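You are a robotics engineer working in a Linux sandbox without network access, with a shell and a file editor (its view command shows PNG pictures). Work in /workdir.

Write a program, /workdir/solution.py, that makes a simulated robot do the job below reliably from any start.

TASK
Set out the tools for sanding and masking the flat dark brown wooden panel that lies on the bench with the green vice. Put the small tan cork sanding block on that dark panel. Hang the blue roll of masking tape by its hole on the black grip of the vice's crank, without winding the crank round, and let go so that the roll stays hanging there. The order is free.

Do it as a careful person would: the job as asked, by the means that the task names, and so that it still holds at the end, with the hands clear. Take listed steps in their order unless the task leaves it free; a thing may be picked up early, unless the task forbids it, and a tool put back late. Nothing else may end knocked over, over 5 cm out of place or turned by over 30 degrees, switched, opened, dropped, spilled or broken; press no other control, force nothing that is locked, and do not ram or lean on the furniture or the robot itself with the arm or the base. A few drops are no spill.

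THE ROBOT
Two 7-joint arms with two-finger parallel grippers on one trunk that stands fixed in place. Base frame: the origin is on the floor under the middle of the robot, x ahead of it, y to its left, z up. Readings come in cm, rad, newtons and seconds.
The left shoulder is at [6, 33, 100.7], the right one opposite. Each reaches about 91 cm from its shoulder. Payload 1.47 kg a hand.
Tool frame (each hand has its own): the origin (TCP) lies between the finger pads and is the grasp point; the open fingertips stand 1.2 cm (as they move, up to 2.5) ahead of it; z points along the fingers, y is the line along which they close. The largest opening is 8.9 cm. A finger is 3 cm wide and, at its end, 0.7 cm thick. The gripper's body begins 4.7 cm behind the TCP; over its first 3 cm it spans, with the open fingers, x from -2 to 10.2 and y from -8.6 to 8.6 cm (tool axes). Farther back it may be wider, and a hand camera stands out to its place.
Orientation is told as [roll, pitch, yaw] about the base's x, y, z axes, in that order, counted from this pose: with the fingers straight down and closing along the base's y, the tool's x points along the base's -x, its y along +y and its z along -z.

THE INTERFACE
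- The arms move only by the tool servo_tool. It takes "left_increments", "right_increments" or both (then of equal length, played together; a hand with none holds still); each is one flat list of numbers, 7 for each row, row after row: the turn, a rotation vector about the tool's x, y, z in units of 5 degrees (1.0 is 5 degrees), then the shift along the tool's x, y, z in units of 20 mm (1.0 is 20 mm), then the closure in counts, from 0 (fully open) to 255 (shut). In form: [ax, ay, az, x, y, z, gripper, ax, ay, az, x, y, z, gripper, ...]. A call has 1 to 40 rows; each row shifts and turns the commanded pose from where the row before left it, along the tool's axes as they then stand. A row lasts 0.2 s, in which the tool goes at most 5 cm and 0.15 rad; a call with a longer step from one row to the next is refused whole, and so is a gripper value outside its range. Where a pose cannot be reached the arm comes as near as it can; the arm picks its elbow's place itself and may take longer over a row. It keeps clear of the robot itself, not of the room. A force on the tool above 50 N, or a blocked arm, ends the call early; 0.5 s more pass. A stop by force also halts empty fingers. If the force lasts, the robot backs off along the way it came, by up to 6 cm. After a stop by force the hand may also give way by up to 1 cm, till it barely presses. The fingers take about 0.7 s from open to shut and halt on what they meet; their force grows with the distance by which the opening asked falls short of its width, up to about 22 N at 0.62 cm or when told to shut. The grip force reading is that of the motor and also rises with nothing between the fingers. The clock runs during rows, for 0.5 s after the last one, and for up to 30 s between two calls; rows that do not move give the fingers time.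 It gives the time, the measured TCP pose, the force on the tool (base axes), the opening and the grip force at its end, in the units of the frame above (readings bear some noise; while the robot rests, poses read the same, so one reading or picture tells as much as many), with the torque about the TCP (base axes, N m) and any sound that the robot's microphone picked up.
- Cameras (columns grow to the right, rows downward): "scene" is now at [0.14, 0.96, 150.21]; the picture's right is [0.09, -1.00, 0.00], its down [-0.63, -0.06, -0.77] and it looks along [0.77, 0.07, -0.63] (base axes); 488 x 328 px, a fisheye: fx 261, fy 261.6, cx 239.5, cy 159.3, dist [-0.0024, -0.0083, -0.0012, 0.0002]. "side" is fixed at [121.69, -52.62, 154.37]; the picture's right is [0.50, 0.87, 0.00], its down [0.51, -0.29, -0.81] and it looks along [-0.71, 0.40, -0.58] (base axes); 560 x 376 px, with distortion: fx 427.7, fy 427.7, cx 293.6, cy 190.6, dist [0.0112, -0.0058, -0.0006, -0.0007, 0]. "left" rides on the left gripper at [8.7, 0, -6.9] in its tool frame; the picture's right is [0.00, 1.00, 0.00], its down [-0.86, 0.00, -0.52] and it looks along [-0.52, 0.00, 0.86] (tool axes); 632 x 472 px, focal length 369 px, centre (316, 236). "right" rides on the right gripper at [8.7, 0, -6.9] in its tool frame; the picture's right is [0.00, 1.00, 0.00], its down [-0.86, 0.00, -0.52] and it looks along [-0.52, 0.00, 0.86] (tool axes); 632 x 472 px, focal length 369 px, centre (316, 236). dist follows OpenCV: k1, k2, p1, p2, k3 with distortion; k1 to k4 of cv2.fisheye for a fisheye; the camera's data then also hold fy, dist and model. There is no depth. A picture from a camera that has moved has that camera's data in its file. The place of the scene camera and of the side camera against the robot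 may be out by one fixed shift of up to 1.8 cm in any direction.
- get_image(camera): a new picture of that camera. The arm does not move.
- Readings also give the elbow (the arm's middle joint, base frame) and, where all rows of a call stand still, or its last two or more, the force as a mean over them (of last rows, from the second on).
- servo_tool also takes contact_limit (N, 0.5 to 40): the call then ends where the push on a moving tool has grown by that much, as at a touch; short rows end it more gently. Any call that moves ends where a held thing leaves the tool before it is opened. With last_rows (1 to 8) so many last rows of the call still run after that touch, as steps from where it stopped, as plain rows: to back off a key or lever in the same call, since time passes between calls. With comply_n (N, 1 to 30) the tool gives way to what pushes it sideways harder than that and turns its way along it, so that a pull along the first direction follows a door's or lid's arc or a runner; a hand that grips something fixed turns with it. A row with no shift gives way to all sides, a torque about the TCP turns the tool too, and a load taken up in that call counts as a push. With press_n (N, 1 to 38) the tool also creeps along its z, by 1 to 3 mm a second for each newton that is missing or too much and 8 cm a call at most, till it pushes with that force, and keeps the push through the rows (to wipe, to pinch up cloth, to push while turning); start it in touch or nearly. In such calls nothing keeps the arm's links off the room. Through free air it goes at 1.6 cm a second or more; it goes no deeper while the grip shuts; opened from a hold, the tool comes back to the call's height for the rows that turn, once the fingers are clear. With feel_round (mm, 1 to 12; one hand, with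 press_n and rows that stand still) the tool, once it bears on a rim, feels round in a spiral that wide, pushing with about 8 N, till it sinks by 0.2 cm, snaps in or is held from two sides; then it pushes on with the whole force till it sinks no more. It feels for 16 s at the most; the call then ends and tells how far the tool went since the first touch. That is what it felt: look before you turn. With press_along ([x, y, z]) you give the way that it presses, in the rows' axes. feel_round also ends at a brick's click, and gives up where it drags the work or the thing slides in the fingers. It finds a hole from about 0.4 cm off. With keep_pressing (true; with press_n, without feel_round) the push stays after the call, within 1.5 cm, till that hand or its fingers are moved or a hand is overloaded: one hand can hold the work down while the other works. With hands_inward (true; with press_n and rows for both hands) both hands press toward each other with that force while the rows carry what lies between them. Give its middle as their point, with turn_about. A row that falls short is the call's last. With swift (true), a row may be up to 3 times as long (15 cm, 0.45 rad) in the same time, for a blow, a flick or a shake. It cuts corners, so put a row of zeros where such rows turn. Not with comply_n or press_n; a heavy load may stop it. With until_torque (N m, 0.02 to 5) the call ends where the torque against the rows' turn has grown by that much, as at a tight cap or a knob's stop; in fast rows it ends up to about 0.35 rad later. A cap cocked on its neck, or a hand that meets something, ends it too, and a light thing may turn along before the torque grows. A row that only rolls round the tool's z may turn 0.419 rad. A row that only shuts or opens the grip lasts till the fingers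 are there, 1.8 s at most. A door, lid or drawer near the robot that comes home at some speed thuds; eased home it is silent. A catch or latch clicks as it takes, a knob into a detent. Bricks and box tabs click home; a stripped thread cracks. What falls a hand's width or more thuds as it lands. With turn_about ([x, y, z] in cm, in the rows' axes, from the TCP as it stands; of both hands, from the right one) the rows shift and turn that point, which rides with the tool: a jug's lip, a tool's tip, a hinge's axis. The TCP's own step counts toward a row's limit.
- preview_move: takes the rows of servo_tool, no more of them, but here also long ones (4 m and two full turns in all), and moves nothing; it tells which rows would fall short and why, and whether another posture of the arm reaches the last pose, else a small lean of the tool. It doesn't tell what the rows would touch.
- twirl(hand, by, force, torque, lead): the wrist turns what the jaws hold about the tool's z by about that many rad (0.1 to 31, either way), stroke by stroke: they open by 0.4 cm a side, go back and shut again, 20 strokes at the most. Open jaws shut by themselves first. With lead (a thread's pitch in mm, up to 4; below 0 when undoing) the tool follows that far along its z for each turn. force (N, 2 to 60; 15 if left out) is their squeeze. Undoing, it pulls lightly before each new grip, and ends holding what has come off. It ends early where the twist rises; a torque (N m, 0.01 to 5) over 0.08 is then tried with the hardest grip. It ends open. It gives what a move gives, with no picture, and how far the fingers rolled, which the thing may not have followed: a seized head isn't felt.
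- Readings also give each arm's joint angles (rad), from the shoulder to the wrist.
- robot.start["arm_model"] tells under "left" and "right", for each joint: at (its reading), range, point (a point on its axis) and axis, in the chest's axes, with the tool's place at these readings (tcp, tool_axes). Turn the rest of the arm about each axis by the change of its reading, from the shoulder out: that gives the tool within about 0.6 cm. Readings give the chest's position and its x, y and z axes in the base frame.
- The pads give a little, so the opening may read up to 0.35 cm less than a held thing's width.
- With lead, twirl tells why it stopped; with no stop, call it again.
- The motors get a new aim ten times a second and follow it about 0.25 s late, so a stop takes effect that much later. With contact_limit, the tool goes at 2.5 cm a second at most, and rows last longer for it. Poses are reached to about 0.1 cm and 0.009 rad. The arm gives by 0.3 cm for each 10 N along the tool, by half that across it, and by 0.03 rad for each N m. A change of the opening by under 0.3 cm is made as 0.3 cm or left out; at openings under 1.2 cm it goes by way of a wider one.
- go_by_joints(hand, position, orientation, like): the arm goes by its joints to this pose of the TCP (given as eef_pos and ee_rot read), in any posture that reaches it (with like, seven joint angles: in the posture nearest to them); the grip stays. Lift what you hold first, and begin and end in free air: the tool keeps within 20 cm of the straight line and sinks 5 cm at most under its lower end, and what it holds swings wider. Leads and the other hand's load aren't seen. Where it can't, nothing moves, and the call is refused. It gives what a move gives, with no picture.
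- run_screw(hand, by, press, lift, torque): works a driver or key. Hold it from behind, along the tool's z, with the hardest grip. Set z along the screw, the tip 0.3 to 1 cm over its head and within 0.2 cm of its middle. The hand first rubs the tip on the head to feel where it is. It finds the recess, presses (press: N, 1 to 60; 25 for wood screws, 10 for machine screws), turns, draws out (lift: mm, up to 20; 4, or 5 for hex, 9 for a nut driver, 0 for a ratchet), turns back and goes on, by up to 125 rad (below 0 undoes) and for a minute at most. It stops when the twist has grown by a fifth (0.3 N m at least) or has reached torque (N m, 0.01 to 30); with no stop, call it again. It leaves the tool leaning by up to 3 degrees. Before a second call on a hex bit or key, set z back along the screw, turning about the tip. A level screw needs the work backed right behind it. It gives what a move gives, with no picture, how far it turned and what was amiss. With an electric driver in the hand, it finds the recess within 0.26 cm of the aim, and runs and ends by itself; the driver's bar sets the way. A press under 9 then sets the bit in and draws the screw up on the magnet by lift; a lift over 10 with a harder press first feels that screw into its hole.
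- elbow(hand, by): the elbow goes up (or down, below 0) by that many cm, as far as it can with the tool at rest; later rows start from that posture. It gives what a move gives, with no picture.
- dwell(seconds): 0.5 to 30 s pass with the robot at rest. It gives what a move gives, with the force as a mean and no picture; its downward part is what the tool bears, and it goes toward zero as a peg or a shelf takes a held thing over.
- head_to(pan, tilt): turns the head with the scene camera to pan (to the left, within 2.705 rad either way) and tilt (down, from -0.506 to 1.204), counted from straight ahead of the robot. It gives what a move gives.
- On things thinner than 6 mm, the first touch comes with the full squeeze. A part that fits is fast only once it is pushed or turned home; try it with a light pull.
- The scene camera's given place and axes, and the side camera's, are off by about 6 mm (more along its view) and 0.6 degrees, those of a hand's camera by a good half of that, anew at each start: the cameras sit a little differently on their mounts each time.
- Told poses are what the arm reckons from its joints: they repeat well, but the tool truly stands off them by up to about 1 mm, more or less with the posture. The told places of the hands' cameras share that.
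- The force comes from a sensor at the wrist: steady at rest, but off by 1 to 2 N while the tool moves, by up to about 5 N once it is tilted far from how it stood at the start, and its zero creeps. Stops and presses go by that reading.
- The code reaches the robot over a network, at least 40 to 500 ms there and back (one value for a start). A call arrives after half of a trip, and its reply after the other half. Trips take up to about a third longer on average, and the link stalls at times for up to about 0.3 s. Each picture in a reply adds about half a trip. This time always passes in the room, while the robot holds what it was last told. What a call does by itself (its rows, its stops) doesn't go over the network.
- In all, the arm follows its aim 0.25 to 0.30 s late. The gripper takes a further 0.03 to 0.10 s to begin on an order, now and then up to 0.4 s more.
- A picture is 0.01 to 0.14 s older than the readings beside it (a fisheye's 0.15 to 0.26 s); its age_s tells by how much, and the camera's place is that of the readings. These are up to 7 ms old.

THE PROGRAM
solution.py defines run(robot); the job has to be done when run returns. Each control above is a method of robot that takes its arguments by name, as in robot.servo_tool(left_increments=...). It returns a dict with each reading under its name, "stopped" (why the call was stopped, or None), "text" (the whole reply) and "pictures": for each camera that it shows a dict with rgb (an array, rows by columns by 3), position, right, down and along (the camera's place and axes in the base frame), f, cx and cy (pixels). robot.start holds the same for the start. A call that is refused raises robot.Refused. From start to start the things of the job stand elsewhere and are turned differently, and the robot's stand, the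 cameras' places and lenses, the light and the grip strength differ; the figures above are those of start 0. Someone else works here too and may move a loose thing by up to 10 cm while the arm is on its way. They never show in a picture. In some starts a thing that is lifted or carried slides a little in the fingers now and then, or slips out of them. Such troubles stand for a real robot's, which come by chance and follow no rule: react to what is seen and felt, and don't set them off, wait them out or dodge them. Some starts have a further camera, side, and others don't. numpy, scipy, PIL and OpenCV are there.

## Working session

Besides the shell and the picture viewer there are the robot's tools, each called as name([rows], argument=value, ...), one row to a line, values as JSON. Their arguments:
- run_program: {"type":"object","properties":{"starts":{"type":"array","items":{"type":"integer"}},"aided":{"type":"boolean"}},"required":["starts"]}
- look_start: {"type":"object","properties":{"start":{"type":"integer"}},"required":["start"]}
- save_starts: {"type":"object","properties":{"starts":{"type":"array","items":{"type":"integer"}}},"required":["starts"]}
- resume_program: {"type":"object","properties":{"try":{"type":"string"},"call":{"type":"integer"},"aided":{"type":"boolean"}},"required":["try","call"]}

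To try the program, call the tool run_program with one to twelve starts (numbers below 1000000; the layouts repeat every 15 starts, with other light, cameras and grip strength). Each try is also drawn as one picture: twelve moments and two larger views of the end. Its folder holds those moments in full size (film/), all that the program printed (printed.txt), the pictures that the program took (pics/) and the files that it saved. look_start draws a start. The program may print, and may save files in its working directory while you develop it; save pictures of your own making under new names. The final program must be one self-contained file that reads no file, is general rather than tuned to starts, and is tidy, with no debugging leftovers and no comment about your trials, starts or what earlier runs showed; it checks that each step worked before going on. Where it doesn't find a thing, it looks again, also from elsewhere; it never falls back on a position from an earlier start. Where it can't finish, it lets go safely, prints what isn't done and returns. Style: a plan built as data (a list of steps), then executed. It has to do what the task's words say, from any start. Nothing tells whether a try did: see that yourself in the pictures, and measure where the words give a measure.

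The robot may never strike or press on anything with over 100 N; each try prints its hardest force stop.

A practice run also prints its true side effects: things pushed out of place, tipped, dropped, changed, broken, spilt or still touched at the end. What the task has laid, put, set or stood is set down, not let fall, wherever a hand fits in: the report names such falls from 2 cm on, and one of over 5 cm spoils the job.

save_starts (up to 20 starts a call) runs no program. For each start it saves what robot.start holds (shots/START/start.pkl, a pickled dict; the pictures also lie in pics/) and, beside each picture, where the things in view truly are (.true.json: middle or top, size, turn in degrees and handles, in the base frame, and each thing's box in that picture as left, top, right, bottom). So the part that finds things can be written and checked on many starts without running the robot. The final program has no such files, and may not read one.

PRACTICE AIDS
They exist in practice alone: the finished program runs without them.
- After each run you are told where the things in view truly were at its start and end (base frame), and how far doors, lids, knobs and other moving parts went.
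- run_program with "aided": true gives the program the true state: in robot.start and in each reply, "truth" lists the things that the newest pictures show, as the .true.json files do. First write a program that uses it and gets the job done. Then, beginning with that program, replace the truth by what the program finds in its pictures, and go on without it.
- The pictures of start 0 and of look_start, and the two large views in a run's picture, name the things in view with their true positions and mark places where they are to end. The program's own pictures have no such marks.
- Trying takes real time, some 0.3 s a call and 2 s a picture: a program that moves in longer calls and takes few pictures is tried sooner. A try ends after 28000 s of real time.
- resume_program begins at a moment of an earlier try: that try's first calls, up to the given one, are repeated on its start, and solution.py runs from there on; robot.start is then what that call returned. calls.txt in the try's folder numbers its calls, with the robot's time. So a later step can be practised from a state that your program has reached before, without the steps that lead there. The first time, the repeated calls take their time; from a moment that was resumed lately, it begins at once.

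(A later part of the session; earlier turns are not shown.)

run_program(starts=[180,181,185,187,194,208], aided=true)

```text
start 180: the program ran to its end; ended at 197 s after 136 calls; force stops 0; side effects: none; picture: runs/022_start180/film.png
truly, at the start (base frame, cm): cork sanding block middle [56.5, -15.2, 89.7], turned 141.0 degrees; walnut top panel middle [78.0, -39.1, 88.9], turned -90.0 degrees; masking tape middle [70.0, 0.6, 89.2], turned -54.0 degrees; bench vice crank middle [44.9, 15.0, 97.3], turned to 0.0 degrees (shut 0.0, open 2400.0); bench vice jaw middle [52.8, 15.0, 95.4], slid to 0.0 (shut 0.0, open 6.0); wooden dowel middle [53.5, -34.4, 88.7], turned -90.0 degrees; parts bin middle [57.5, -35.1, 91.6], turned -90.0 degrees; wooden dowel middle [57.0, -35.5, 88.7], turned -90.0 degrees; wooden dowel middle [60.5, -35.7, 88.7], turned -90.0 degrees; brass spike middle [53.5, -45.5, 89.5], turned -90.0 degrees
truly, at the end (base frame, cm): cork sanding block middle [78.2, -39.0, 91.5], turned 90.0 degrees; walnut top panel middle [78.5, -39.1, 88.9], turned -92.0 degrees; masking tape middle [42.7, 15.0, 97.3], turned -91.0 degrees; rubber foot middle [53.5, -56.1, 88.8], turned -90.0 degrees; brass spike middle [53.5, -45.5, 89.5], turned -90.0 degrees; first woofer screw middle [68.4, -69.4, 104.3], slid to 0.0 (shut 0.0, open 1.4); parts bin middle [57.5, -56.1, 91.6], turned -90.0 degrees; parts bin middle [57.5, -45.6, 91.6], turned -90.0 degrees; brass spike middle [57.0, -45.6, 89.5], turned -90.0 degrees; rubber foot middle [57.0, -56.7, 88.8], turned -90.0 degrees
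truly, parts that move: bench vice crank turns from 0 (shut) to 2400 (open) degrees: 0 at the start, 0 to 0 on the way, 0 at the end; bench vice jaw slides from 0 (shut) to 60 (open) mm: 0 at the start, 0 to 0 on the way, 0 at the end; first woofer screw slides from 0 (shut) to 14 (open) mm: 0 at the start, 0 to 0 on the way, 0 at the end
While trying to put the cork block on the dark panel: the block is no longer there
While trying to put the cork block on the dark panel: FAULT drop
While trying to put the cork block on the dark panel: FAULT drop
While trying to hang the roll of tape on the crank's grip: FAULT drop
Done: get ready and find the vice
Done: put the cork block on the dark panel
Done: hang the roll of tape on the crank's grip
Done: take the hands clear

start 181: the program ran to its end; ended at 288 s after 153 calls; force stops 0; side effects: none; picture: runs/022_start181/film.png
truly, at the start (base frame, cm): cork sanding block middle [79.8, -7.1, 89.7], turned -121.0 degrees; walnut top panel middle [77.4, -30.4, 88.9], turned 76.0 degrees; masking tape middle [59.7, -7.9, 89.2], turned 103.0 degrees; bench vice crank middle [44.9, 20.0, 97.3], turned to 0.0 degrees (shut 0.0, open 2400.0); bench vice jaw middle [52.8, 20.0, 95.4], slid to 0.0 (shut 0.0, open 6.0); wooden dowel middle [53.5, -26.6, 88.7], turned -90.0 degrees; parts bin middle [57.5, -27.3, 91.6], turned -90.0 degrees; wooden dowel middle [57.0, -27.7, 88.7], turned -90.0 degrees; brass spike middle [53.5, -37.7, 89.5], turned -90.0 degrees; wooden dowel middle [60.5, -27.9, 88.7], turned -90.0 degrees; parts bin middle [57.5, -37.8, 91.6], turned -90.0 degrees; brass spike middle [57.0, -37.8, 89.5], turned -90.0 degrees; brass spike middle [60.5, -37.6, 89.5], turned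 -90.0 degrees; rubber foot middle [53.5, -48.3, 88.8], turned -90.0 degrees
truly, at the end (base frame, cm): cork sanding block middle [77.3, -30.3, 91.5], turned -165.0 degrees; walnut top panel middle [77.4, -30.4, 88.9], turned 76.0 degrees; masking tape middle [42.6, 20.0, 97.2], turned 89.0 degrees; rubber foot middle [53.5, -48.3, 88.8], turned -90.0 degrees; parts bin middle [57.5, -48.3, 91.6], turned -90.0 degrees; rubber foot middle [57.0, -48.9, 88.8], turned -90.0 degrees; brass spike middle [53.5, -37.7, 89.5], turned -90.0 degrees; bench vice crank middle [44.9, 20.0, 97.3], turned to 0.0 degrees (shut 0.0, open 2400.0)
truly, parts that move: bench vice crank turns from 0 (shut) to 2400 (open) degrees: 0 at the start, 0 to 0 on the way, 0 at the end; bench vice jaw slides from 0 (shut) to 60 (open) mm: 0 at the start, 0 to 0 on the way, 0 at the end
While trying to put the cork block on the dark panel: stopped in row 6 (right hand): the held thing left the tool; the commanded pose is now the measured one
While trying to put the cork block on the dark panel: the block has moved
While trying to put the cork block on the dark panel: the block slid down in the fingers
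While trying to put the cork block on the dark panel: stopped in row 5 (right hand): the held thing left the tool; the commanded pose is now the measured one
While trying to hang the roll of tape on the crank's grip: FAULT drop
Done: get ready and find the vice
Done: put the cork block on the dark panel
Done: hang the roll of tape on the crank's grip
Done: take the hands clear

start 185: the program ran to its end; ended at 223 s after 140 calls; force stops 0; side effects: none; picture: runs/022_start185/film.png
truly, at the start (base frame, cm): cork sanding block middle [82.1, 2.7, 89.7], turned 79.0 degrees; walnut top panel middle [78.7, -16.8, 88.9], turned 96.0 degrees; masking tape middle [59.2, -3.6, 89.2], turned 62.0 degrees; bench vice crank middle [44.9, 20.0, 97.3], turned to 0.0 degrees (shut 0.0, open 2400.0); bench vice jaw middle [52.8, 20.0, 95.4], slid to 0.0 (shut 0.0, open 6.0); wooden dowel middle [53.5, -17.5, 88.7], turned -90.0 degrees; parts bin middle [57.5, -18.2, 91.6], turned -90.0 degrees; wooden dowel middle [57.0, -18.6, 88.7], turned -90.0 degrees; brass spike middle [53.5, -28.6, 89.5], turned -90.0 degrees; wooden dowel middle [60.5, -18.8, 88.7], turned -90.0 degrees; parts bin middle [57.5, -28.7, 91.6], turned -90.0 degrees; brass spike middle [57.0, -28.7, 89.5], turned -90.0 degrees; brass spike middle [60.5, -28.5, 89.5], turned -90.0 degrees; rubber foot middle [53.5, -39.2, 88.8], turned -90.0 degrees; parts bin middle [57.5, -39.2, 91.6], turned -90.0 degrees; rubber foot middle [57.0, -39.8, 88.8], turned -90.0 degrees
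truly, at the end (base frame, cm): cork sanding block middle [78.3, -16.6, 91.5], turned 95.0 degrees; walnut top panel middle [78.7, -16.8, 88.9], turned 96.0 degrees; masking tape middle [42.5, 20.0, 97.2], turned -90.0 degrees; first woofer screw middle [68.3, -64.4, 104.3], slid to 0.0 (shut 0.0, open 1.4); rubber foot middle [53.5, -39.2, 88.8], turned -90.0 degrees; bench vice crank middle [44.9, 20.0, 97.3], turned to 0.0 degrees (shut 0.0, open 2400.0)
truly, parts that move: bench vice crank turns from 0 (shut) to 2400 (open) degrees: 0 at the start, 0 to 0 on the way, 0 at the end; bench vice jaw slides from 0 (shut) to 60 (open) mm: 0 at the start, 0 to 0 on the way, 0 at the end; first woofer screw slides from 0 (shut) to 14 (open) mm: 0 at the start, 0 to 0 on the way, 0 at the end
While trying to put the cork block on the dark panel: the block has moved
While trying to put the cork block on the dark panel: FAULT drop
While trying to put the cork block on the dark panel: FAULT drop
While trying to hang the roll of tape on the crank's grip: FAULT drop
Done: get ready and find the vice
Done: put the cork block on the dark panel
Done: hang the roll of tape on the crank's grip
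Done: take the hands clear

start 187: the program ran to its end; ended at 241 s after 131 calls; force stops 0; side effects: none; picture: runs/022_start187/film.png
truly, at the start (base frame, cm): cork sanding block middle [74.5, -4.4, 89.7], turned -86.0 degrees; walnut top panel middle [77.9, -48.7, 88.9], turned 77.0 degrees; masking tape middle [54.2, -11.2, 89.2], turned 93.0 degrees; bench vice crank middle [44.9, 15.0, 97.3], turned to 0.0 degrees (shut 0.0, open 2400.0); bench vice jaw middle [52.8, 15.0, 95.4], slid to 0.0 (shut 0.0, open 6.0); wooden dowel middle [53.5, -31.3, 88.7], turned -90.0 degrees; parts bin middle [57.5, -32.0, 91.6], turned -90.0 degrees; wooden dowel middle [57.0, -32.4, 88.7], turned -90.0 degrees; wooden dowel middle [60.5, -32.6, 88.7], turned -90.0 degrees; brass spike middle [53.5, -42.4, 89.5], turned -90.0 degrees; parts bin middle [57.5, -42.5, 91.6], turned -90.0 degrees; brass spike middle [57.0, -42.5, 89.5], turned -90.0 degrees
truly, at the end (base frame, cm): cork sanding block middle [78.1, -49.0, 91.5], turned -102.0 degrees; walnut top panel middle [77.9, -48.7, 88.9], turned 77.0 degrees; masking tape middle [42.5, 15.0, 97.3], turned 89.0 degrees; rubber foot middle [53.5, -53.0, 88.8], turned -90.0 degrees; first woofer screw middle [68.3, -69.4, 104.3], slid to 0.0 (shut 0.0, open 1.4); brass spike middle [53.5, -42.4, 89.5], turned -90.0 degrees; parts bin middle [57.5, -53.0, 91.6], turned -90.0 degrees; rubber foot middle [57.0, -53.6, 88.8], turned -90.0 degrees; parts bin middle [57.5, -42.5, 91.6], turned -90.0 degrees; brass spike middle [57.0, -42.5, 89.5], turned -90.0 degrees
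truly, parts that move: bench vice crank turns from 0 (shut) to 2400 (open) degrees: 0 at the start, 0 to 0 on the way, 0 at the end; bench vice jaw slides from 0 (shut) to 60 (open) mm: 0 at the start, 0 to 0 on the way, 0 at the end; first woofer screw slides from 0 (shut) to 14 (open) mm: 0 at the start, 0 to 0 on the way, 0 at the end; fourth woofer screw slides from 0 (shut) to 14 (open) mm: 0 at the start, 0 to 0 on the way, 0 at the end
While trying to put the cork block on the dark panel: stopped in row 11 (right hand): the held thing left the tool; the commanded pose is now the measured one
While trying to put the cork block on the dark panel: the block has moved
While trying to put the cork block on the dark panel: stopped in row 5 (right hand): the held thing left the tool; the commanded pose is now the measured one
While trying to hang the roll of tape on the crank's grip: FAULT drop
Done: get ready and find the vice
Done: put the cork block on the dark panel
Done: hang the roll of tape on the crank's grip
Done: take the hands clear

start 194: the program ran to its end; ended at 418 s after 271 calls; force stops 0; side effects: cork sanding block was let fall 3 cm into its place; picture: runs/022_start194/film.png
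truly, at the start (base frame, cm): cork sanding block middle [53.3, -65.6, 89.7], turned -35.0 degrees; walnut top panel middle [33.8, -84.7, 88.9], turned -153.0 degrees; masking tape middle [44.2, -47.9, 89.2], turned 69.0 degrees; bench vice crank middle [49.4, -21.1, 97.3], turned to 0.0 degrees (shut 0.0, open 2400.0); bench vice jaw middle [55.0, -26.7, 95.4], slid to 0.0 (shut 0.0, open 6.0); parts bin middle [25.2, -63.2, 91.6], turned -135.0 degrees; wooden dowel middle [22.9, -59.9, 88.7], turned -135.0 degrees; wooden dowel middle [24.6, -63.1, 88.7], turned -135.0 degrees; parts bin middle [17.7, -70.6, 91.6], turned -135.0 degrees; brass spike middle [15.0, -67.7, 89.5], turned -135.0 degrees; brass spike middle [17.4, -70.3, 89.5], turned -135.0 degrees; wax tin middle [71.5, -58.6, 89.6], turned 45.0 degrees
truly, at the end (base frame, cm): cork sanding block middle [48.1, -71.3, 90.6], turned -101.0 degrees; walnut top panel middle [33.8, -84.7, 88.9], turned -153.0 degrees; masking tape middle [47.9, -19.6, 97.2], turned 44.0 degrees; parts bin middle [25.2, -63.2, 91.6], turned -135.0 degrees; wooden dowel middle [22.9, -59.9, 88.7], turned -135.0 degrees; wooden dowel middle [24.6, -63.1, 88.7], turned -135.0 degrees; wooden dowel middle [26.9, -65.7, 88.7], turned -135.0 degrees; bench vice jaw middle [55.0, -26.7, 95.4], slid to 0.0 (shut 0.0, open 6.0)
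truly, parts that move: bench vice crank turns from 0 (shut) to 2400 (open) degrees: 0 at the start, 0 to 0 on the way, 0 at the end; bench vice jaw slides from 0 (shut) to 60 (open) mm: 0 at the start, 0 to 0 on the way, 0 at the end; first woofer screw slides from 0 (shut) to 14 (open) mm: 0 at the start, 0 to 0 on the way, 0 at the end; fourth woofer screw slides from 0 (shut) to 14 (open) mm: 0 at the start, 0 to 0 on the way, 0 at the end
While trying to put the cork block on the dark panel: FAULT drop
While trying to put the cork block on the dark panel: the block is no longer there
While trying to put the cork block on the dark panel: the block is no longer there
While trying to put the cork block on the dark panel: the block is no longer there
While trying to put the cork block on the dark panel: the block is no longer there
While trying to put the cork block on the dark panel: the block is no longer there
While trying to put the cork block on the dark panel: the block is no longer there
While trying to put the cork block on the dark panel: the block is no longer there
While trying to put the cork block on the dark panel: the block is no longer there
While trying to hang the roll of tape on the crank's grip: FAULT drop
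While trying to see that the block still lies on the panel: the block does not lie wholly on the panel
While trying to see that the block still lies on the panel: the block does not lie wholly on the panel
While trying to put the cork block on the dark panel: the block is no longer there
While trying to put the cork block on the dark panel: the block is no longer there
While trying to put the cork block on the dark panel: the block is no longer there
While trying to put the cork block on the dark panel: the block is no longer there
While trying to put the cork block on the dark panel: the block is no longer there
While trying to put the cork block on the dark panel: the block is no longer there
While trying to put the cork block on the dark panel: the block is no longer there
While trying to put the cork block on the dark panel: the block is no longer there
While trying to put the cork block on the dark panel: the block is no longer there
Done: get ready and find the vice
NOT DONE: put the cork block on the dark panel
Done: hang the roll of tape on the crank's grip
Done: take the hands clear

start 208: the program ran to its end; ended at 549 s after 385 calls; force stops 0; side effects: sanding block was dropped, not set down; cork sanding block was let fall 5 cm into its place; picture: runs/022_start208/film.png
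truly, at the start (base frame, cm): cork sanding block middle [90.0, -7.4, 89.7], turned -86.0 degrees; walnut top panel middle [84.3, -30.4, 88.9], turned 74.0 degrees; masking tape middle [67.0, -1.1, 89.2], turned 4.0 degrees; bench vice crank middle [49.9, 15.0, 97.3], turned to 0.0 degrees (shut 0.0, open 2400.0); bench vice jaw middle [57.8, 15.0, 95.4], slid to 0.0 (shut 0.0, open 6.0); wooden dowel middle [58.5, -20.0, 88.7], turned -90.0 degrees; parts bin middle [62.5, -20.7, 91.6], turned -90.0 degrees; wooden dowel middle [62.0, -21.1, 88.7], turned -90.0 degrees; brass spike middle [58.5, -31.1, 89.5], turned -90.0 degrees; wooden dowel middle [65.5, -21.3, 88.7], turned -90.0 degrees; brass spike middle [62.0, -31.2, 89.5], turned -90.0 degrees; parts bin middle [62.5, -31.2, 91.6], turned -90.0 degrees; brass spike middle [65.5, -31.0, 89.5], turned -90.0 degrees; rubber foot middle [58.5, -41.7, 88.8], turned -90.0 degrees
truly, at the end (base frame, cm): cork sanding block middle [87.1, -14.9, 90.7], turned -104.0 degrees; walnut top panel middle [84.3, -30.4, 88.9], turned 74.0 degrees; masking tape middle [47.7, 15.0, 97.3], turned -90.0 degrees
truly, parts that move: bench vice crank turns from 0 (shut) to 2400 (open) degrees: 0 at the start, 0 to 0 on the way, 0 at the end; bench vice jaw slides from 0 (shut) to 60 (open) mm: 0 at the start, 0 to 0 on the way, 0 at the end; first woofer screw slides from 0 (shut) to 14 (open) mm: 0 at the start, 0 to 0 on the way, 0 at the end; fourth woofer screw slides from 0 (shut) to 14 (open) mm: 0 at the start, 0 to 0 on the way, 0 at the end
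While trying to put the cork block on the dark panel: FAULT drop
While trying to put the cork block on the dark panel: the block is no longer there
While trying to put the cork block on the dark panel: FAULT drop
While trying to put the cork block on the dark panel: the block is no longer there
While trying to put the cork block on the dark panel: the block is no longer there
While trying to put the cork block on the dark panel: the block is no longer there
While trying to put the cork block on the dark panel: the block is no longer there
While trying to put the cork block on the dark panel: the block is no longer there
While trying to put the cork block on the dark panel: the block is no longer there
While trying to hang the roll of tape on the crank's grip: FAULT drop
While trying to hang the roll of tape on the crank's grip: the roll does not lie square in the fingers
While trying to see that the block still lies on the panel: the block does not lie wholly on the panel
While trying to see that the block still lies on the panel: the block does not lie wholly on the panel
While trying to put the cork block on the dark panel: the block is no longer there
While trying to put the cork block on the dark panel: the block is no longer there
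While trying to put the cork block on the dark panel: the block is no longer there
While trying to put the cork block on the dark panel: the block is no longer there
While trying to put the cork block on the dark panel: the block is no longer there
While trying to put the cork block on the dark panel: the block is no longer there
While trying to put the cork block on the dark panel: the block is no longer there
While trying to put the cork block on the dark panel: the block is no longer there
While trying to put the cork block on the dark panel: the block is no longer there
Done: get ready and find the vice
NOT DONE: put the cork block on the dark panel
Done: hang the roll of tape on the crank's grip
Done: take the hands clear
```

```bash
cd /workdir && cat mk.sh && wc -l p*.py && cat p3_job.py
```

```text
cd /workdir; cat p0_head.py p1_vision.py p2_arm.py p3_job.py > core.py
if [ "$1" = final ]; then cp core.py solution.py; else cat core.py p9_debug.py > solution.py; fi
python -c "import solution" && wc -l core.py
  161 p0_head.py
  279 p1_vision.py
  250 p2_arm.py
  522 p3_job.py
   29 p8_faults.py
   54 p9_debug.py
   55 px.py
   17 px2.py
 1367 total


# ---------------------------------------------------------------- choosing grasps and places

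Grasp = namedtuple("Grasp", "cost hand opening hold")
Handling = namedtuple("Handling", "grasps width release")


def hand_at(pinch, yaw, lean, lowest, width):
    """The hand whose pads, shut to this width, hold the point pinch and reach down to the height lowest."""
    axes = leaning(yaw, lean)
    height = lowest + fingertip(width) * np.cos(lean) + 1.5 * abs(np.sin(lean))
    return Pose(at_height(pinch - 0.8 * axes[:, 2], height), axes)


def block_grasps(block):
    """Across the block's width: from either end, off its middle, slanted to it, leaning, or by its upper part."""
    foot, width = block.p[2] - BLOCK_SIZE[2] / 2, BLOCK_SIZE[1]
    fits = [(OPEN, 0), (OPEN, -0.14), (OPEN, 0.14), (OPEN, -0.28), (OPEN, 0.28), (7.4, 0)]
    for end, (opening, slant), offset, lean, high in product(
            (block.yaw, block.yaw + np.pi), fits, (0, -1.5, 1.5, -3, 3, 4), np.arange(8) * 0.135, (0, 1.3)):
        pinch = block.p - offset * heading(end)
        hand = hand_at(pinch, end + slant, lean, foot + 0.5 + high, width)
        held = level(pinch + offset * heading(end + slant), end + slant)
        cost = 2 * lean + 0.15 * offset ** 2 + 8 * abs(slant) + 0.8 * (OPEN - opening) + 2.5 * high
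        yield Grasp(cost, hand, opening, hand.inverse().times(held))


def roll_grasps(roll):
    """By the roll's wall, with the hole to the left of the fingers."""
    foot, wall = roll.p[2] - ROLL_WIDTH / 2, (ROLL_RADIUS + ROLL_HOLE) / 2
    for yaw, opening, lean in product(np.arange(36) * np.pi / 18, (4.6, 3.4), np.arange(8) * 0.13):
        hand = hand_at(roll.p - wall * heading(yaw + np.pi / 2), yaw, lean, foot + 0.3, 2.0)
        yield Grasp(6 * lean + (4.6 - opening), hand, opening, hand.inverse().times(level(roll.p, yaw)))


HANDLING = {"block": Handling(block_grasps, BLOCK_SIZE[1], OPEN), "roll": Handling(roll_grasps, 1.95, 4.0)}


def strain(arm, hands, body, obstacles, blocked):
    """What speaks against each of these poses of the hand: little room, a long reach, a twisted wrist, a past block."""
    hands = stacked(hands)
    stretch = arm.stretch(hands)
    twist = np.abs(wrap(yaw_of(hands.R[:, :, 1].T) + np.pi / 2 - yaw_of((hands.p - arm.shoulder).T)))
    cost = np.where((stretch <= REACH) & (twist < 2.5), 0.6 * twist + 0.5 * np.maximum(stretch - REACH + 2, 0), np.inf)
    usable = np.isfinite(cost)
    room = obstacles.room(arm, Pose(hands.p[usable], hands.R[usable]), body)
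    cost[usable] += 2 * np.maximum(1.8 - room, 0) + 8 * np.maximum(0.3 - room, 0)
    for hand in blocked:
        apart = np.linalg.norm(hands.p - hand.p, axis=1) + 5 * np.linalg.norm(hands.R - hand.R, axis=(1, 2))
        cost += 10 * ramp(apart, 5.0, 0.0)
    return cost


def panel_margin(panel, block):
    """How far the block's outline stays inside the panel's."""
    return np.min(PANEL_SIZE[:2] / 2 - np.abs(panel.local(block.points(corners(BLOCK_SIZE)))[:, :2]))


def panel_spots(panel):
    """Poses of the block on the panel, each with a cost."""
    height = (PANEL_SIZE[2] + BLOCK_SIZE[2]) / 2
    for x, y, yaw in product((0, -2.5, 2.5, -5, 5), (0, -1.5, 1.5, -3, 3), np.arange(24) * np.pi / 12):
        spot = panel.times(level([x, y, height], yaw))
        margin = panel_margin(panel, spot)
        if margin > 0.9:
            yield 0.3 * np.hypot(x, y) + 1.5 * max(2.0 - margin, 0), spot


# Where the roll's middle goes, counted from the grip's: towards the vice, to the left and up.
BESIDE_GRIP = np.array([-8.0, -7.5, -1.1])
BEFORE_GRIP = np.array([-7.5, -0.2, -1.1])
ROUND_GRIP = np.array([-0.3, -0.2, -1.1])
ON_GRIP = np.array([-0.7, 0.0, GRIP_RADIUS - ROLL_HOLE])


def roll_tilt(hold):
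    """The turn about the closing line between the held roll's axis and the fingers."""
    return np.arctan2(hold.R[0, 2], -hold.R[2, 2])


# ---------------------------------------------------------------- the job

class Job:
    """What the robot knows of the bench, and what it holds."""

    FREE_AIR = BENCH_Z + 26
    DETOUR = 14.0
    SWEEP = [(0.0, 70), (-0.5, 70), (-1.0, 70), (-0.7, 50), (-0.1, 50), (-0.3, 90), (-0.8, 90), (-1.4, 65)]

    def __init__(self, robot):
        self.robot = robot
        self.right, self.left = Arm(robot, "right"), Arm(robot, "left")
        self.arm = self.left
        self.map = BenchMap()
        self.things = {}
        self.rough_grip = None
        self.held, self.hold = None, None
        self.hanging = False
        self.blocked = []
        ahead = 75 * heading(yaw_of(self.left.pose.p + self.right.pose.p))
        self.sweep_start = min(self.right.bearing(ahead) + 0.5, 0.85)

    # Getting about.

    def obstacles(self, floor, without=None):
        return self.map.obstacles({name: pose for name, pose in self.things.items() if name != without}, floor)

    def travel(self, goal):
        body = hand_balls(self.arm.opening)
        if self.held:
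            body = np.vstack([body, balls(self.hold.points(SHAPES[self.held].hulls[0]))])
        self.arm.move(*route(self.arm, goal, body, self.obstacles(-np.inf)))

    def rise(self, least=FREE_AIR + 2):
        hand = self.arm.pose
        if hand.p[2] < least:
            self.travel(self.arm.within_reach(Pose(at_height(hand.p, least + 3), hand.R)))

    def fly(self, goal):
        """Takes the empty hand to a pose above the bench; in free air by the joints, which eases the posture."""
        if self.held:
            raise Trouble(f"the hand still holds the {self.held}")
        if goal.p[2] > self.FREE_AIR:
            with suppress(FellShort):
                self.rise()
        if not (min(goal.p[2], self.arm.pose.p[2]) > self.FREE_AIR and self.arm.swing(goal)):
            self.travel(goal)

    def use(self, arm):
        if arm is not self.arm:
            self.fly(self.arm.rest)
            self.arm = arm

    # Looking.

    def floor_under(self, name, place):
        """The height on which the thing lies at this place: the bench, the panel, or its edge."""
        if name == "panel" or "panel" not in self.things:
            return BENCH_Z
        outside = np.max(np.abs(self.things["panel"].local(place)[:2]) - PANEL_SIZE[:2] / 2)
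        return BENCH_Z + PANEL_SIZE[2] * (1.0 if outside < 0 else 0.5 if outside < 2.5 else 0.0)

    def find(self, view, name, near, within):
        floor = self.floor_under(name, near)
        pose = find_lying(view, name, near, within, floor)
        if pose is not None and self.floor_under(name, pose.p) != floor:
            pose = find_lying(view, name, pose.p, 4, self.floor_under(name, pose.p))
        return pose

    def find_again(self, view, name):
        """A known thing's pose: by its outline if that still fits where it was, else from a search round that place."""
        last = self.things[name]
        height = self.floor_under(name, last.p) + LYING[name].height / 2
        fit = fit_lying(view, name, level(at_height(last.p, height), last.yaw), 0.75)
        return self.find(view, name, last.p, 12) if fit is None else fit.pose

    def survey(self, target, distance, lean=0.65, sought=None):
        """Looks at a place from above, brings the map up to date and returns the names of the things seen.

        The sought thing is forgotten if it does not show.
        """
        self.fly(self.arm.viewpoint(at_height(target, BENCH_Z), distance, lean=lean))
        if self.arm.opening < OPEN - 0.1:
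            self.arm.grip(OPEN)
        view, seen = self.arm.look(), []
        for name in [name for name in LYING if not (name == "roll" and self.hanging)]:
            pose = self.find_again(view, name) if name in self.things else None
            if pose is None and (name == sought or name not in self.things):
                self.things.pop(name, None)
                pose = self.find(view, name, target, 45)
            if pose is not None:
                self.things[name] = pose
                seen.append(name)
        if self.rough_grip is None:
            self.rough_grip = find_vice(view)
        self.map.add(view, self.things)
        return seen

    def search(self, words, found):
        """Sweeps the right hand's camera over all that the arm can reach until found() holds."""
        for swing, radius in self.SWEEP:
            if found():
                return
            self.use(self.right)
            self.survey(self.right.shoulder + radius * heading(self.sweep_start + swing), 54, 0.8)
        if not found():
            raise Missing(f"the {words} is nowhere to be seen")

    def measure_hold(self):
        """Finds how the held thing now lies in the fingers."""
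        if abs(self.arm.opening - HANDLING[self.held].width) > 0.6:
            raise Trouble(f"the {self.held} does not lie square in the fingers")
        hand, view = self.arm.pose, self.arm.look()
        fit = max((fit_outline(view, SHAPES[self.held], hand.times(self.hold), [1.5, 0.2, 0.8, 0, 0.15, 0], spans)
                   for spans in ((0.6, 0.4, 0.3), (2.5, 1.5, 1.0, 0.6, 0.4, 0.3))), key=lambda fit: fit.support)
        if fit.support < 0.5:
            raise Trouble(f"the {self.held} does not show where the fingers should have it")
        self.hold = hand.inverse().times(fit.pose)

    # Choosing.

    def best_place(self, arm, name, hold, spots, obstacles):
        """The cost and the hand's pose for the best of these spots."""
        hands = [spot.times(hold.inverse()) for _, spot in spots]
        body = np.vstack([hand_balls(HANDLING[name].width, HANDLING[name].release),
                          balls(hold.points(SHAPES[name].hulls[0]))])
        costs = np.array([cost for cost, _ in spots]) + strain(arm, hands, body, obstacles, self.blocked)
        return costs.min(), hands[costs.argmin()]

    def best_grasp(self, name, arms):
        """The arm and the grasp that serve best for taking the thing and for what is to be done with it."""
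        thing, handling = self.things[name], HANDLING[name]
        grasps = list(handling.grasps(thing))
        obstacles = self.obstacles(self.floor_under(name, thing.p), without=name)
        options = []
        for arm, opening in product(arms, {grasp.opening for grasp in grasps}):
            some = [grasp for grasp in grasps if grasp.opening == opening]
            costs = strain(arm, [g.hand for g in some], hand_balls(opening, handling.width), obstacles, self.blocked)
            gripped = np.array([g.hand.times(g.hold).points(SHAPES[name].hulls[0]) for g in some])
            costs += 5 * np.maximum(0.8 - obstacles.distance(gripped).min(1), 0) + 3 * (arm is self.left)
            options += [(cost + grasp.cost, arm, grasp) for cost, grasp in zip(costs, some)]
        spots = list(panel_spots(self.things["panel"])) if name == "block" else None
        above_panel = self.obstacles(BENCH_Z + PANEL_SIZE[2], without=name)
        best, least, later = None, np.inf, {}
        for cost, arm, grasp in sorted(options, key=lambda option: option[0]):
            if cost >= least:
                break
            key = (arm.side, *grasp.hold.p.round(1))
            if key not in later and name == "block":
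                later[key] = min(self.best_place(arm, name, grasp.hold, spots, above_panel)[0], self.DETOUR)
            elif key not in later:
                later[key] = 0 if self.can_hang(arm, grasp.hold) else self.DETOUR
            if cost + later[key] < least:
                best, least = (arm, grasp), cost + later[key]
        if best is None:
            raise Trouble(f"the {name} lies out of reach")
        return best

    def can_hang(self, arm, hold):
        return arm is self.right and abs(roll_tilt(hold)) < 0.33

    def hand_at_grip(self, place, dip=0.0):
        """The hand that holds the roll at this place by the grip: upright, or with the fingers dipped."""
        grip = self.things["grip"]
        axes = leaning(grip.yaw, np.pi / 2 - dip + np.clip(roll_tilt(self.hold), -0.3, 0.15))
        return Pose(grip.points(place) - axes @ self.hold.p, axes)

    # Putting down.

    def set_down(self, spots, floor):
        """Carries the held thing to the best of these spots, lowers it till it touches, and lets go."""
        arm, name = self.arm, self.held
        obstacles = self.obstacles(floor)
        for _ in range(2):
            cost, planned = self.best_place(arm, name, self.hold, spots, obstacles)
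            if cost > self.DETOUR + 4:
                raise Trouble(f"this hold leaves no way to put the {name} there")
            spot = planned.times(self.hold)
            self.travel(arm.within_reach(planned.raised(2.5)))
            self.measure_hold()
            hand = spot.times(self.hold.inverse())
            if arm.stretch(hand) < REACH + 0.5 and hand.gap(planned)[1] < 0.1:
                break
        hand = arm.within_reach(hand)
        arm.move(arm.within_reach(hand.raised(2.0)))
        beyond = floor - BENCH_Z + 1.0
        if (arm.feel(hand.raised(-beyond), 4.0, beyond + 0.6, 0.3) or 0) > beyond + 1.0:
            self.blocked.append(hand)
            raise Trouble(f"something is in the way under the {name}")
        self.let_go()

    def still_holds(self):
        if self.held and self.arm.grip(0) < 0.8:
            self.things[self.held], self.held = level(self.arm.pose.times(self.hold).p, 0), None
        return self.held is not None

    def let_go(self):
        name = self.held
        self.things[name] = self.arm.pose.times(self.hold)
        self.held = None
        if self.arm.grip(HANDLING[name].release) < HANDLING[name].width + 0.8:
            raise Trouble("the fingers do not open")

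    def bench_spots(self):
        """Free poses of the held thing on the bench; they cost least close by and where the right arm works well."""
        here, obstacles = self.arm.pose.p, self.obstacles(BENCH_Z)
        places = Grid(here, 45, 3.0).points(BENCH_Z + LYING[self.held].height / 2).reshape(-1, 3)
        room = obstacles.distance(places)
        if "grip" in self.things:
            room = np.minimum(room, self.things["grip"].local(places)[:, 0] - BENCH_EDGE - 1)
        return [(0.04 * np.linalg.norm(place - here) + 0.3 * max(np.linalg.norm(place - self.right.shoulder) - 66, 0)
                 + 0.3 * max(9 - gap, 0) + abs(np.sin(twist)), level(place, self.right.bearing(place) + twist))
                for place, gap in zip(places, room) if gap > 5.5 for twist in np.arange(12) * np.pi / 6]

    def set_aside(self):
        self.set_down(self.bench_spots(), BENCH_Z)

    def set_aside_by_touch(self):
        """For a hold that cannot be seen: lowers the thing from well above a free place till it touches."""
        _, hand = self.best_place(self.arm, self.held, self.hold, self.bench_spots(), self.obstacles(BENCH_Z))
        self.travel(self.arm.within_reach(hand.raised(6)))
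        self.arm.feel(self.arm.within_reach(hand.raised(-2)), 4.0, 2.6, 0.3)
        self.let_go()

    def recover(self):
        """Leaves the hand empty and above the things; what it still holds is set down on the bench."""
        arm = self.arm
        for put_down in (self.set_aside, self.set_aside_by_touch, self.set_aside_by_touch):
            try:
                if self.still_holds():
                    put_down()
                if arm.pose.p[2] < BENCH_Z + 8:
                    arm.move(arm.within_reach(arm.pose.raised(8)))
                return
            except (Trouble, self.robot.Refused) as trouble:
                print(f"While making safe: {trouble}")


# ---------------------------------------------------------------- the steps

def make_room(job):
    """Takes both hands up and the left arm out of the way."""
    for arm in (job.right, job.left):
        job.arm = arm
        job.rise(job.FREE_AIR + 5)
    job.use(job.right)


def measure_grip(job):
    """Finds the vice, and then its crank's grip from close by."""
    if "grip" in job.things:
        return
    job.search("vice", lambda: job.rough_grip is not None)
    job.use(job.right)
    guess = job.rough_grip
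    for aside, lean in [(0, 0.85), (0, 0.9), (0.4, 0.7), (0, 0.9), (-0.3, 0.95), (0, 1.05)]:
        distance = 35 if guess is job.rough_grip else 27
        job.fly(job.arm.viewpoint(guess.points([4, 0, 0]), distance, guess.yaw + aside, lean))
        grip = find_grip(job.arm.look(), guess)
        if grip is not None:
            distance, angle = grip.gap(guess)
            if guess is not job.rough_grip and distance < 0.7 and angle < 0.1:
                job.things["grip"] = grip
                return
            guess = grip
    job.rough_grip = None
    raise Trouble("the crank's grip is not to be made out")


def locate(job, name, arm=None):
    """Looks at a thing from above, where it was last seen or else wherever it shows.  Returns all that was seen."""
    for _ in range(3):
        job.search(name, lambda: name in job.things)
        job.use(arm or job.right)
        last = job.things[name]
        seen = job.survey(last.p, 42, sought=name)
        if name in seen and np.linalg.norm(job.things[name].p - last.p) < 12:
            return seen
    raise Trouble(f"the {name} does not show from close by")


def choose_arm(job, name):
    arm, _ = job.best_grasp(name, [job.right, job.left])
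    if arm is not job.arm:
        locate(job, name, arm)


def pick_up(job, name):
    """Comes down on the thing, checking on the way that it still lies there, grips it and lifts it a little."""
    arm, grasp = job.best_grasp(name, [job.arm])
    thing, hand = job.things[name], grasp.hand
    arm.grip(grasp.opening)
    for go, height in ((job.travel, 10.0), (arm.move, 3.8)):
        go(arm.within_reach(hand.raised(height)))
        seen = job.find_again(arm.look(), name)
        if seen is None:
            raise Trouble(f"the {name} is no longer there")
        seen = job.things[name] = level(seen.p, thing.yaw + wrap(seen.yaw - thing.yaw, np.pi))
        distance, angle = seen.gap(thing)
        if distance > 1.2 or angle > 0.1:
            raise Trouble(f"the {name} has moved")
        thing, hand = seen, seen.times(thing.inverse()).times(hand)
    arm.move(arm.within_reach(hand.raised(3.5)))
    short = arm.feel(hand, 4.0, 0.5)
    if short is not None:
        if short > 0.8:
            job.blocked.append(hand)
            raise Trouble(f"the hand met something on its way down to the {name}")
        arm.move(arm.pose.raised(0.3))
    if abs(arm.grip(0) - HANDLING[name].width) > 0.6:
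        arm.grip(grasp.opening)
        raise Trouble(f"the fingers missed the {name}")
    job.held, job.hold = name, arm.pose.inverse().times(hand).times(grasp.hold)
    del job.things[name]
    hand, hold = arm.pose, job.hold
    arm.move(arm.within_reach(hand.raised(2.5)), speed=0.5)
    job.measure_hold()
    if hand.times(job.hold).p[2] < hand.times(hold).p[2] - 1.0:
        arm.feel(hand, 4.0, 3.0, 0.3)
        job.let_go()
        raise Trouble(f"the {name} slid down in the fingers")


def lay_on_panel(job):
    job.set_down(list(panel_spots(job.things["panel"])), BENCH_Z + PANEL_SIZE[2])


def check_on_panel(job):
    if "panel" not in locate(job, "block"):
        locate(job, "panel")
    if panel_margin(job.things["panel"], job.things["block"]) < 0.3:
        raise Trouble("the block does not lie wholly on the panel")


def carry_to_grip(job):
    """Brings the roll upright before the grip, and lines its hole up with it."""
    if not job.can_hang(job.arm, job.hold):
        raise Trouble("this hold does not serve for hanging the roll")
    job.travel(job.hand_at_grip(BESIDE_GRIP, 0.7))
    job.arm.raise_elbow()
    job.arm.move(job.hand_at_grip(BEFORE_GRIP))
    job.measure_hold()
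    job.arm.move(job.hand_at_grip(BEFORE_GRIP))


def hang_on_grip(job):
    """Passes the roll's hole over the grip, lowers the roll till the grip bears it, lets go and draws back."""
    arm, inward = job.arm, job.things["grip"].R[:, 0]
    try:
        short = arm.feel(job.hand_at_grip(ROUND_GRIP), 4.0)
        if short is not None and short > 0.8:
            raise Trouble("the roll met something before it was on the grip")
        job.measure_hold()
        place = ON_GRIP - [0 if short is None else short + 0.2, 0, 1.0]
        short = arm.feel(job.hand_at_grip(place), 3.0, 1.4, 0.1)
        if short is None or short > 2.0:
            raise Trouble("the grip does not bear the roll where it should")
        job.let_go()
    except Trouble:
        if job.still_holds():
            before = job.hand_at_grip(BEFORE_GRIP)
            arm.move(Pose(at_height(arm.pose.p, before.p[2]), arm.pose.R), before, speed=0.4)
            raise
        arm.grip(HANDLING["roll"].release)
    arm.move(Pose(arm.pose.p - 8.5 * inward, arm.pose.R), speed=0.4)


def check_hanging(job):
    """Looks for the roll round the grip, from where the hand is and then from above."""
    grip = job.things["grip"]
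    expected = Pose(grip.points([0, 0, GRIP_RADIUS - ROLL_HOLE]), leaning(grip.yaw, np.pi / 2))
    job.robot.dwell(seconds=1.5)
    for viewpoint in (None, job.arm.viewpoint(grip.p, 26, grip.yaw + 0.4, 1.0)):
        if viewpoint is not None:
            job.travel(viewpoint)
        fit = fit_outline(job.arm.look(), SHAPES["roll"], expected, [0.5, 0.5, 2, 0.15, 0.15, 0], (2.5, 1.5, 0.8, 0.4))
        off = np.abs(expected.local(fit.pose.p))
        if fit.seen > 0.4 and fit.support > 0.55 and max(off[:2]) < 1.2 and off[2] < GRIP_LENGTH / 2 - 0.5:
            job.things["roll"], job.hanging = fit.pose, True
            return
    raise Trouble("the roll does not hang on the grip")


def clear_hands(job):
    job.fly(job.arm.rest)


# ---------------------------------------------------------------- the plan

Goal = namedtuple("Goal", "words tries otherwise", defaults=[None])
Step = namedtuple("Step", "goal action arguments", defaults=[()])

READY = Goal("get ready and find the vice", 2)
BLOCK_ON_PANEL = Goal("put the cork block on the dark panel", 9)
ROLL_ON_GRIP = Goal("hang the roll of tape on the crank's grip", 9)
BLOCK_STAYS = Goal("see that the block still lies on the panel", 2, otherwise=BLOCK_ON_PANEL)
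HANDS_CLEAR = Goal("take the hands clear", 2)

PLAN = [
    Step(READY, make_room),
    Step(READY, measure_grip),
    Step(BLOCK_ON_PANEL, locate, ["panel"]),
    Step(BLOCK_ON_PANEL, locate, ["block"]),
    Step(BLOCK_ON_PANEL, choose_arm, ["block"]),
    Step(BLOCK_ON_PANEL, pick_up, ["block"]),
    Step(BLOCK_ON_PANEL, lay_on_panel),
    Step(BLOCK_ON_PANEL, check_on_panel),
    Step(ROLL_ON_GRIP, measure_grip),
    Step(ROLL_ON_GRIP, locate, ["roll"]),
    Step(ROLL_ON_GRIP, choose_arm, ["roll"]),
    Step(ROLL_ON_GRIP, pick_up, ["roll"]),
    Step(ROLL_ON_GRIP, carry_to_grip),
    Step(ROLL_ON_GRIP, hang_on_grip),
    Step(ROLL_ON_GRIP, check_hanging),
    Step(BLOCK_STAYS, check_on_panel),
    Step(HANDS_CLEAR, clear_hands),
]


def pursue(job, goal):
    """Takes a goal's steps in turn; where one fails, makes safe and begins them again.  Tells whether all worked."""
    for _ in range(goal.tries):
        try:
            for step in PLAN:
                if step.goal is goal:
                    step.action(job, *step.arguments)
            return True
        except (Trouble, job.robot.Refused) as trouble:
            print(f"While trying to {goal.words}: {trouble}")
            job.recover()
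            if isinstance(trouble, Missing):
                break
    return goal.otherwise is not None and pursue(job, goal.otherwise)


def run(robot):
    job, done = Job(robot), {}
    for goal in dict.fromkeys(step.goal for step in PLAN):
        done[goal.otherwise or goal] = pursue(job, goal)
    for goal, worked in done.items():
        print(("Done: " if worked else "NOT DONE: ") + goal.words)
```

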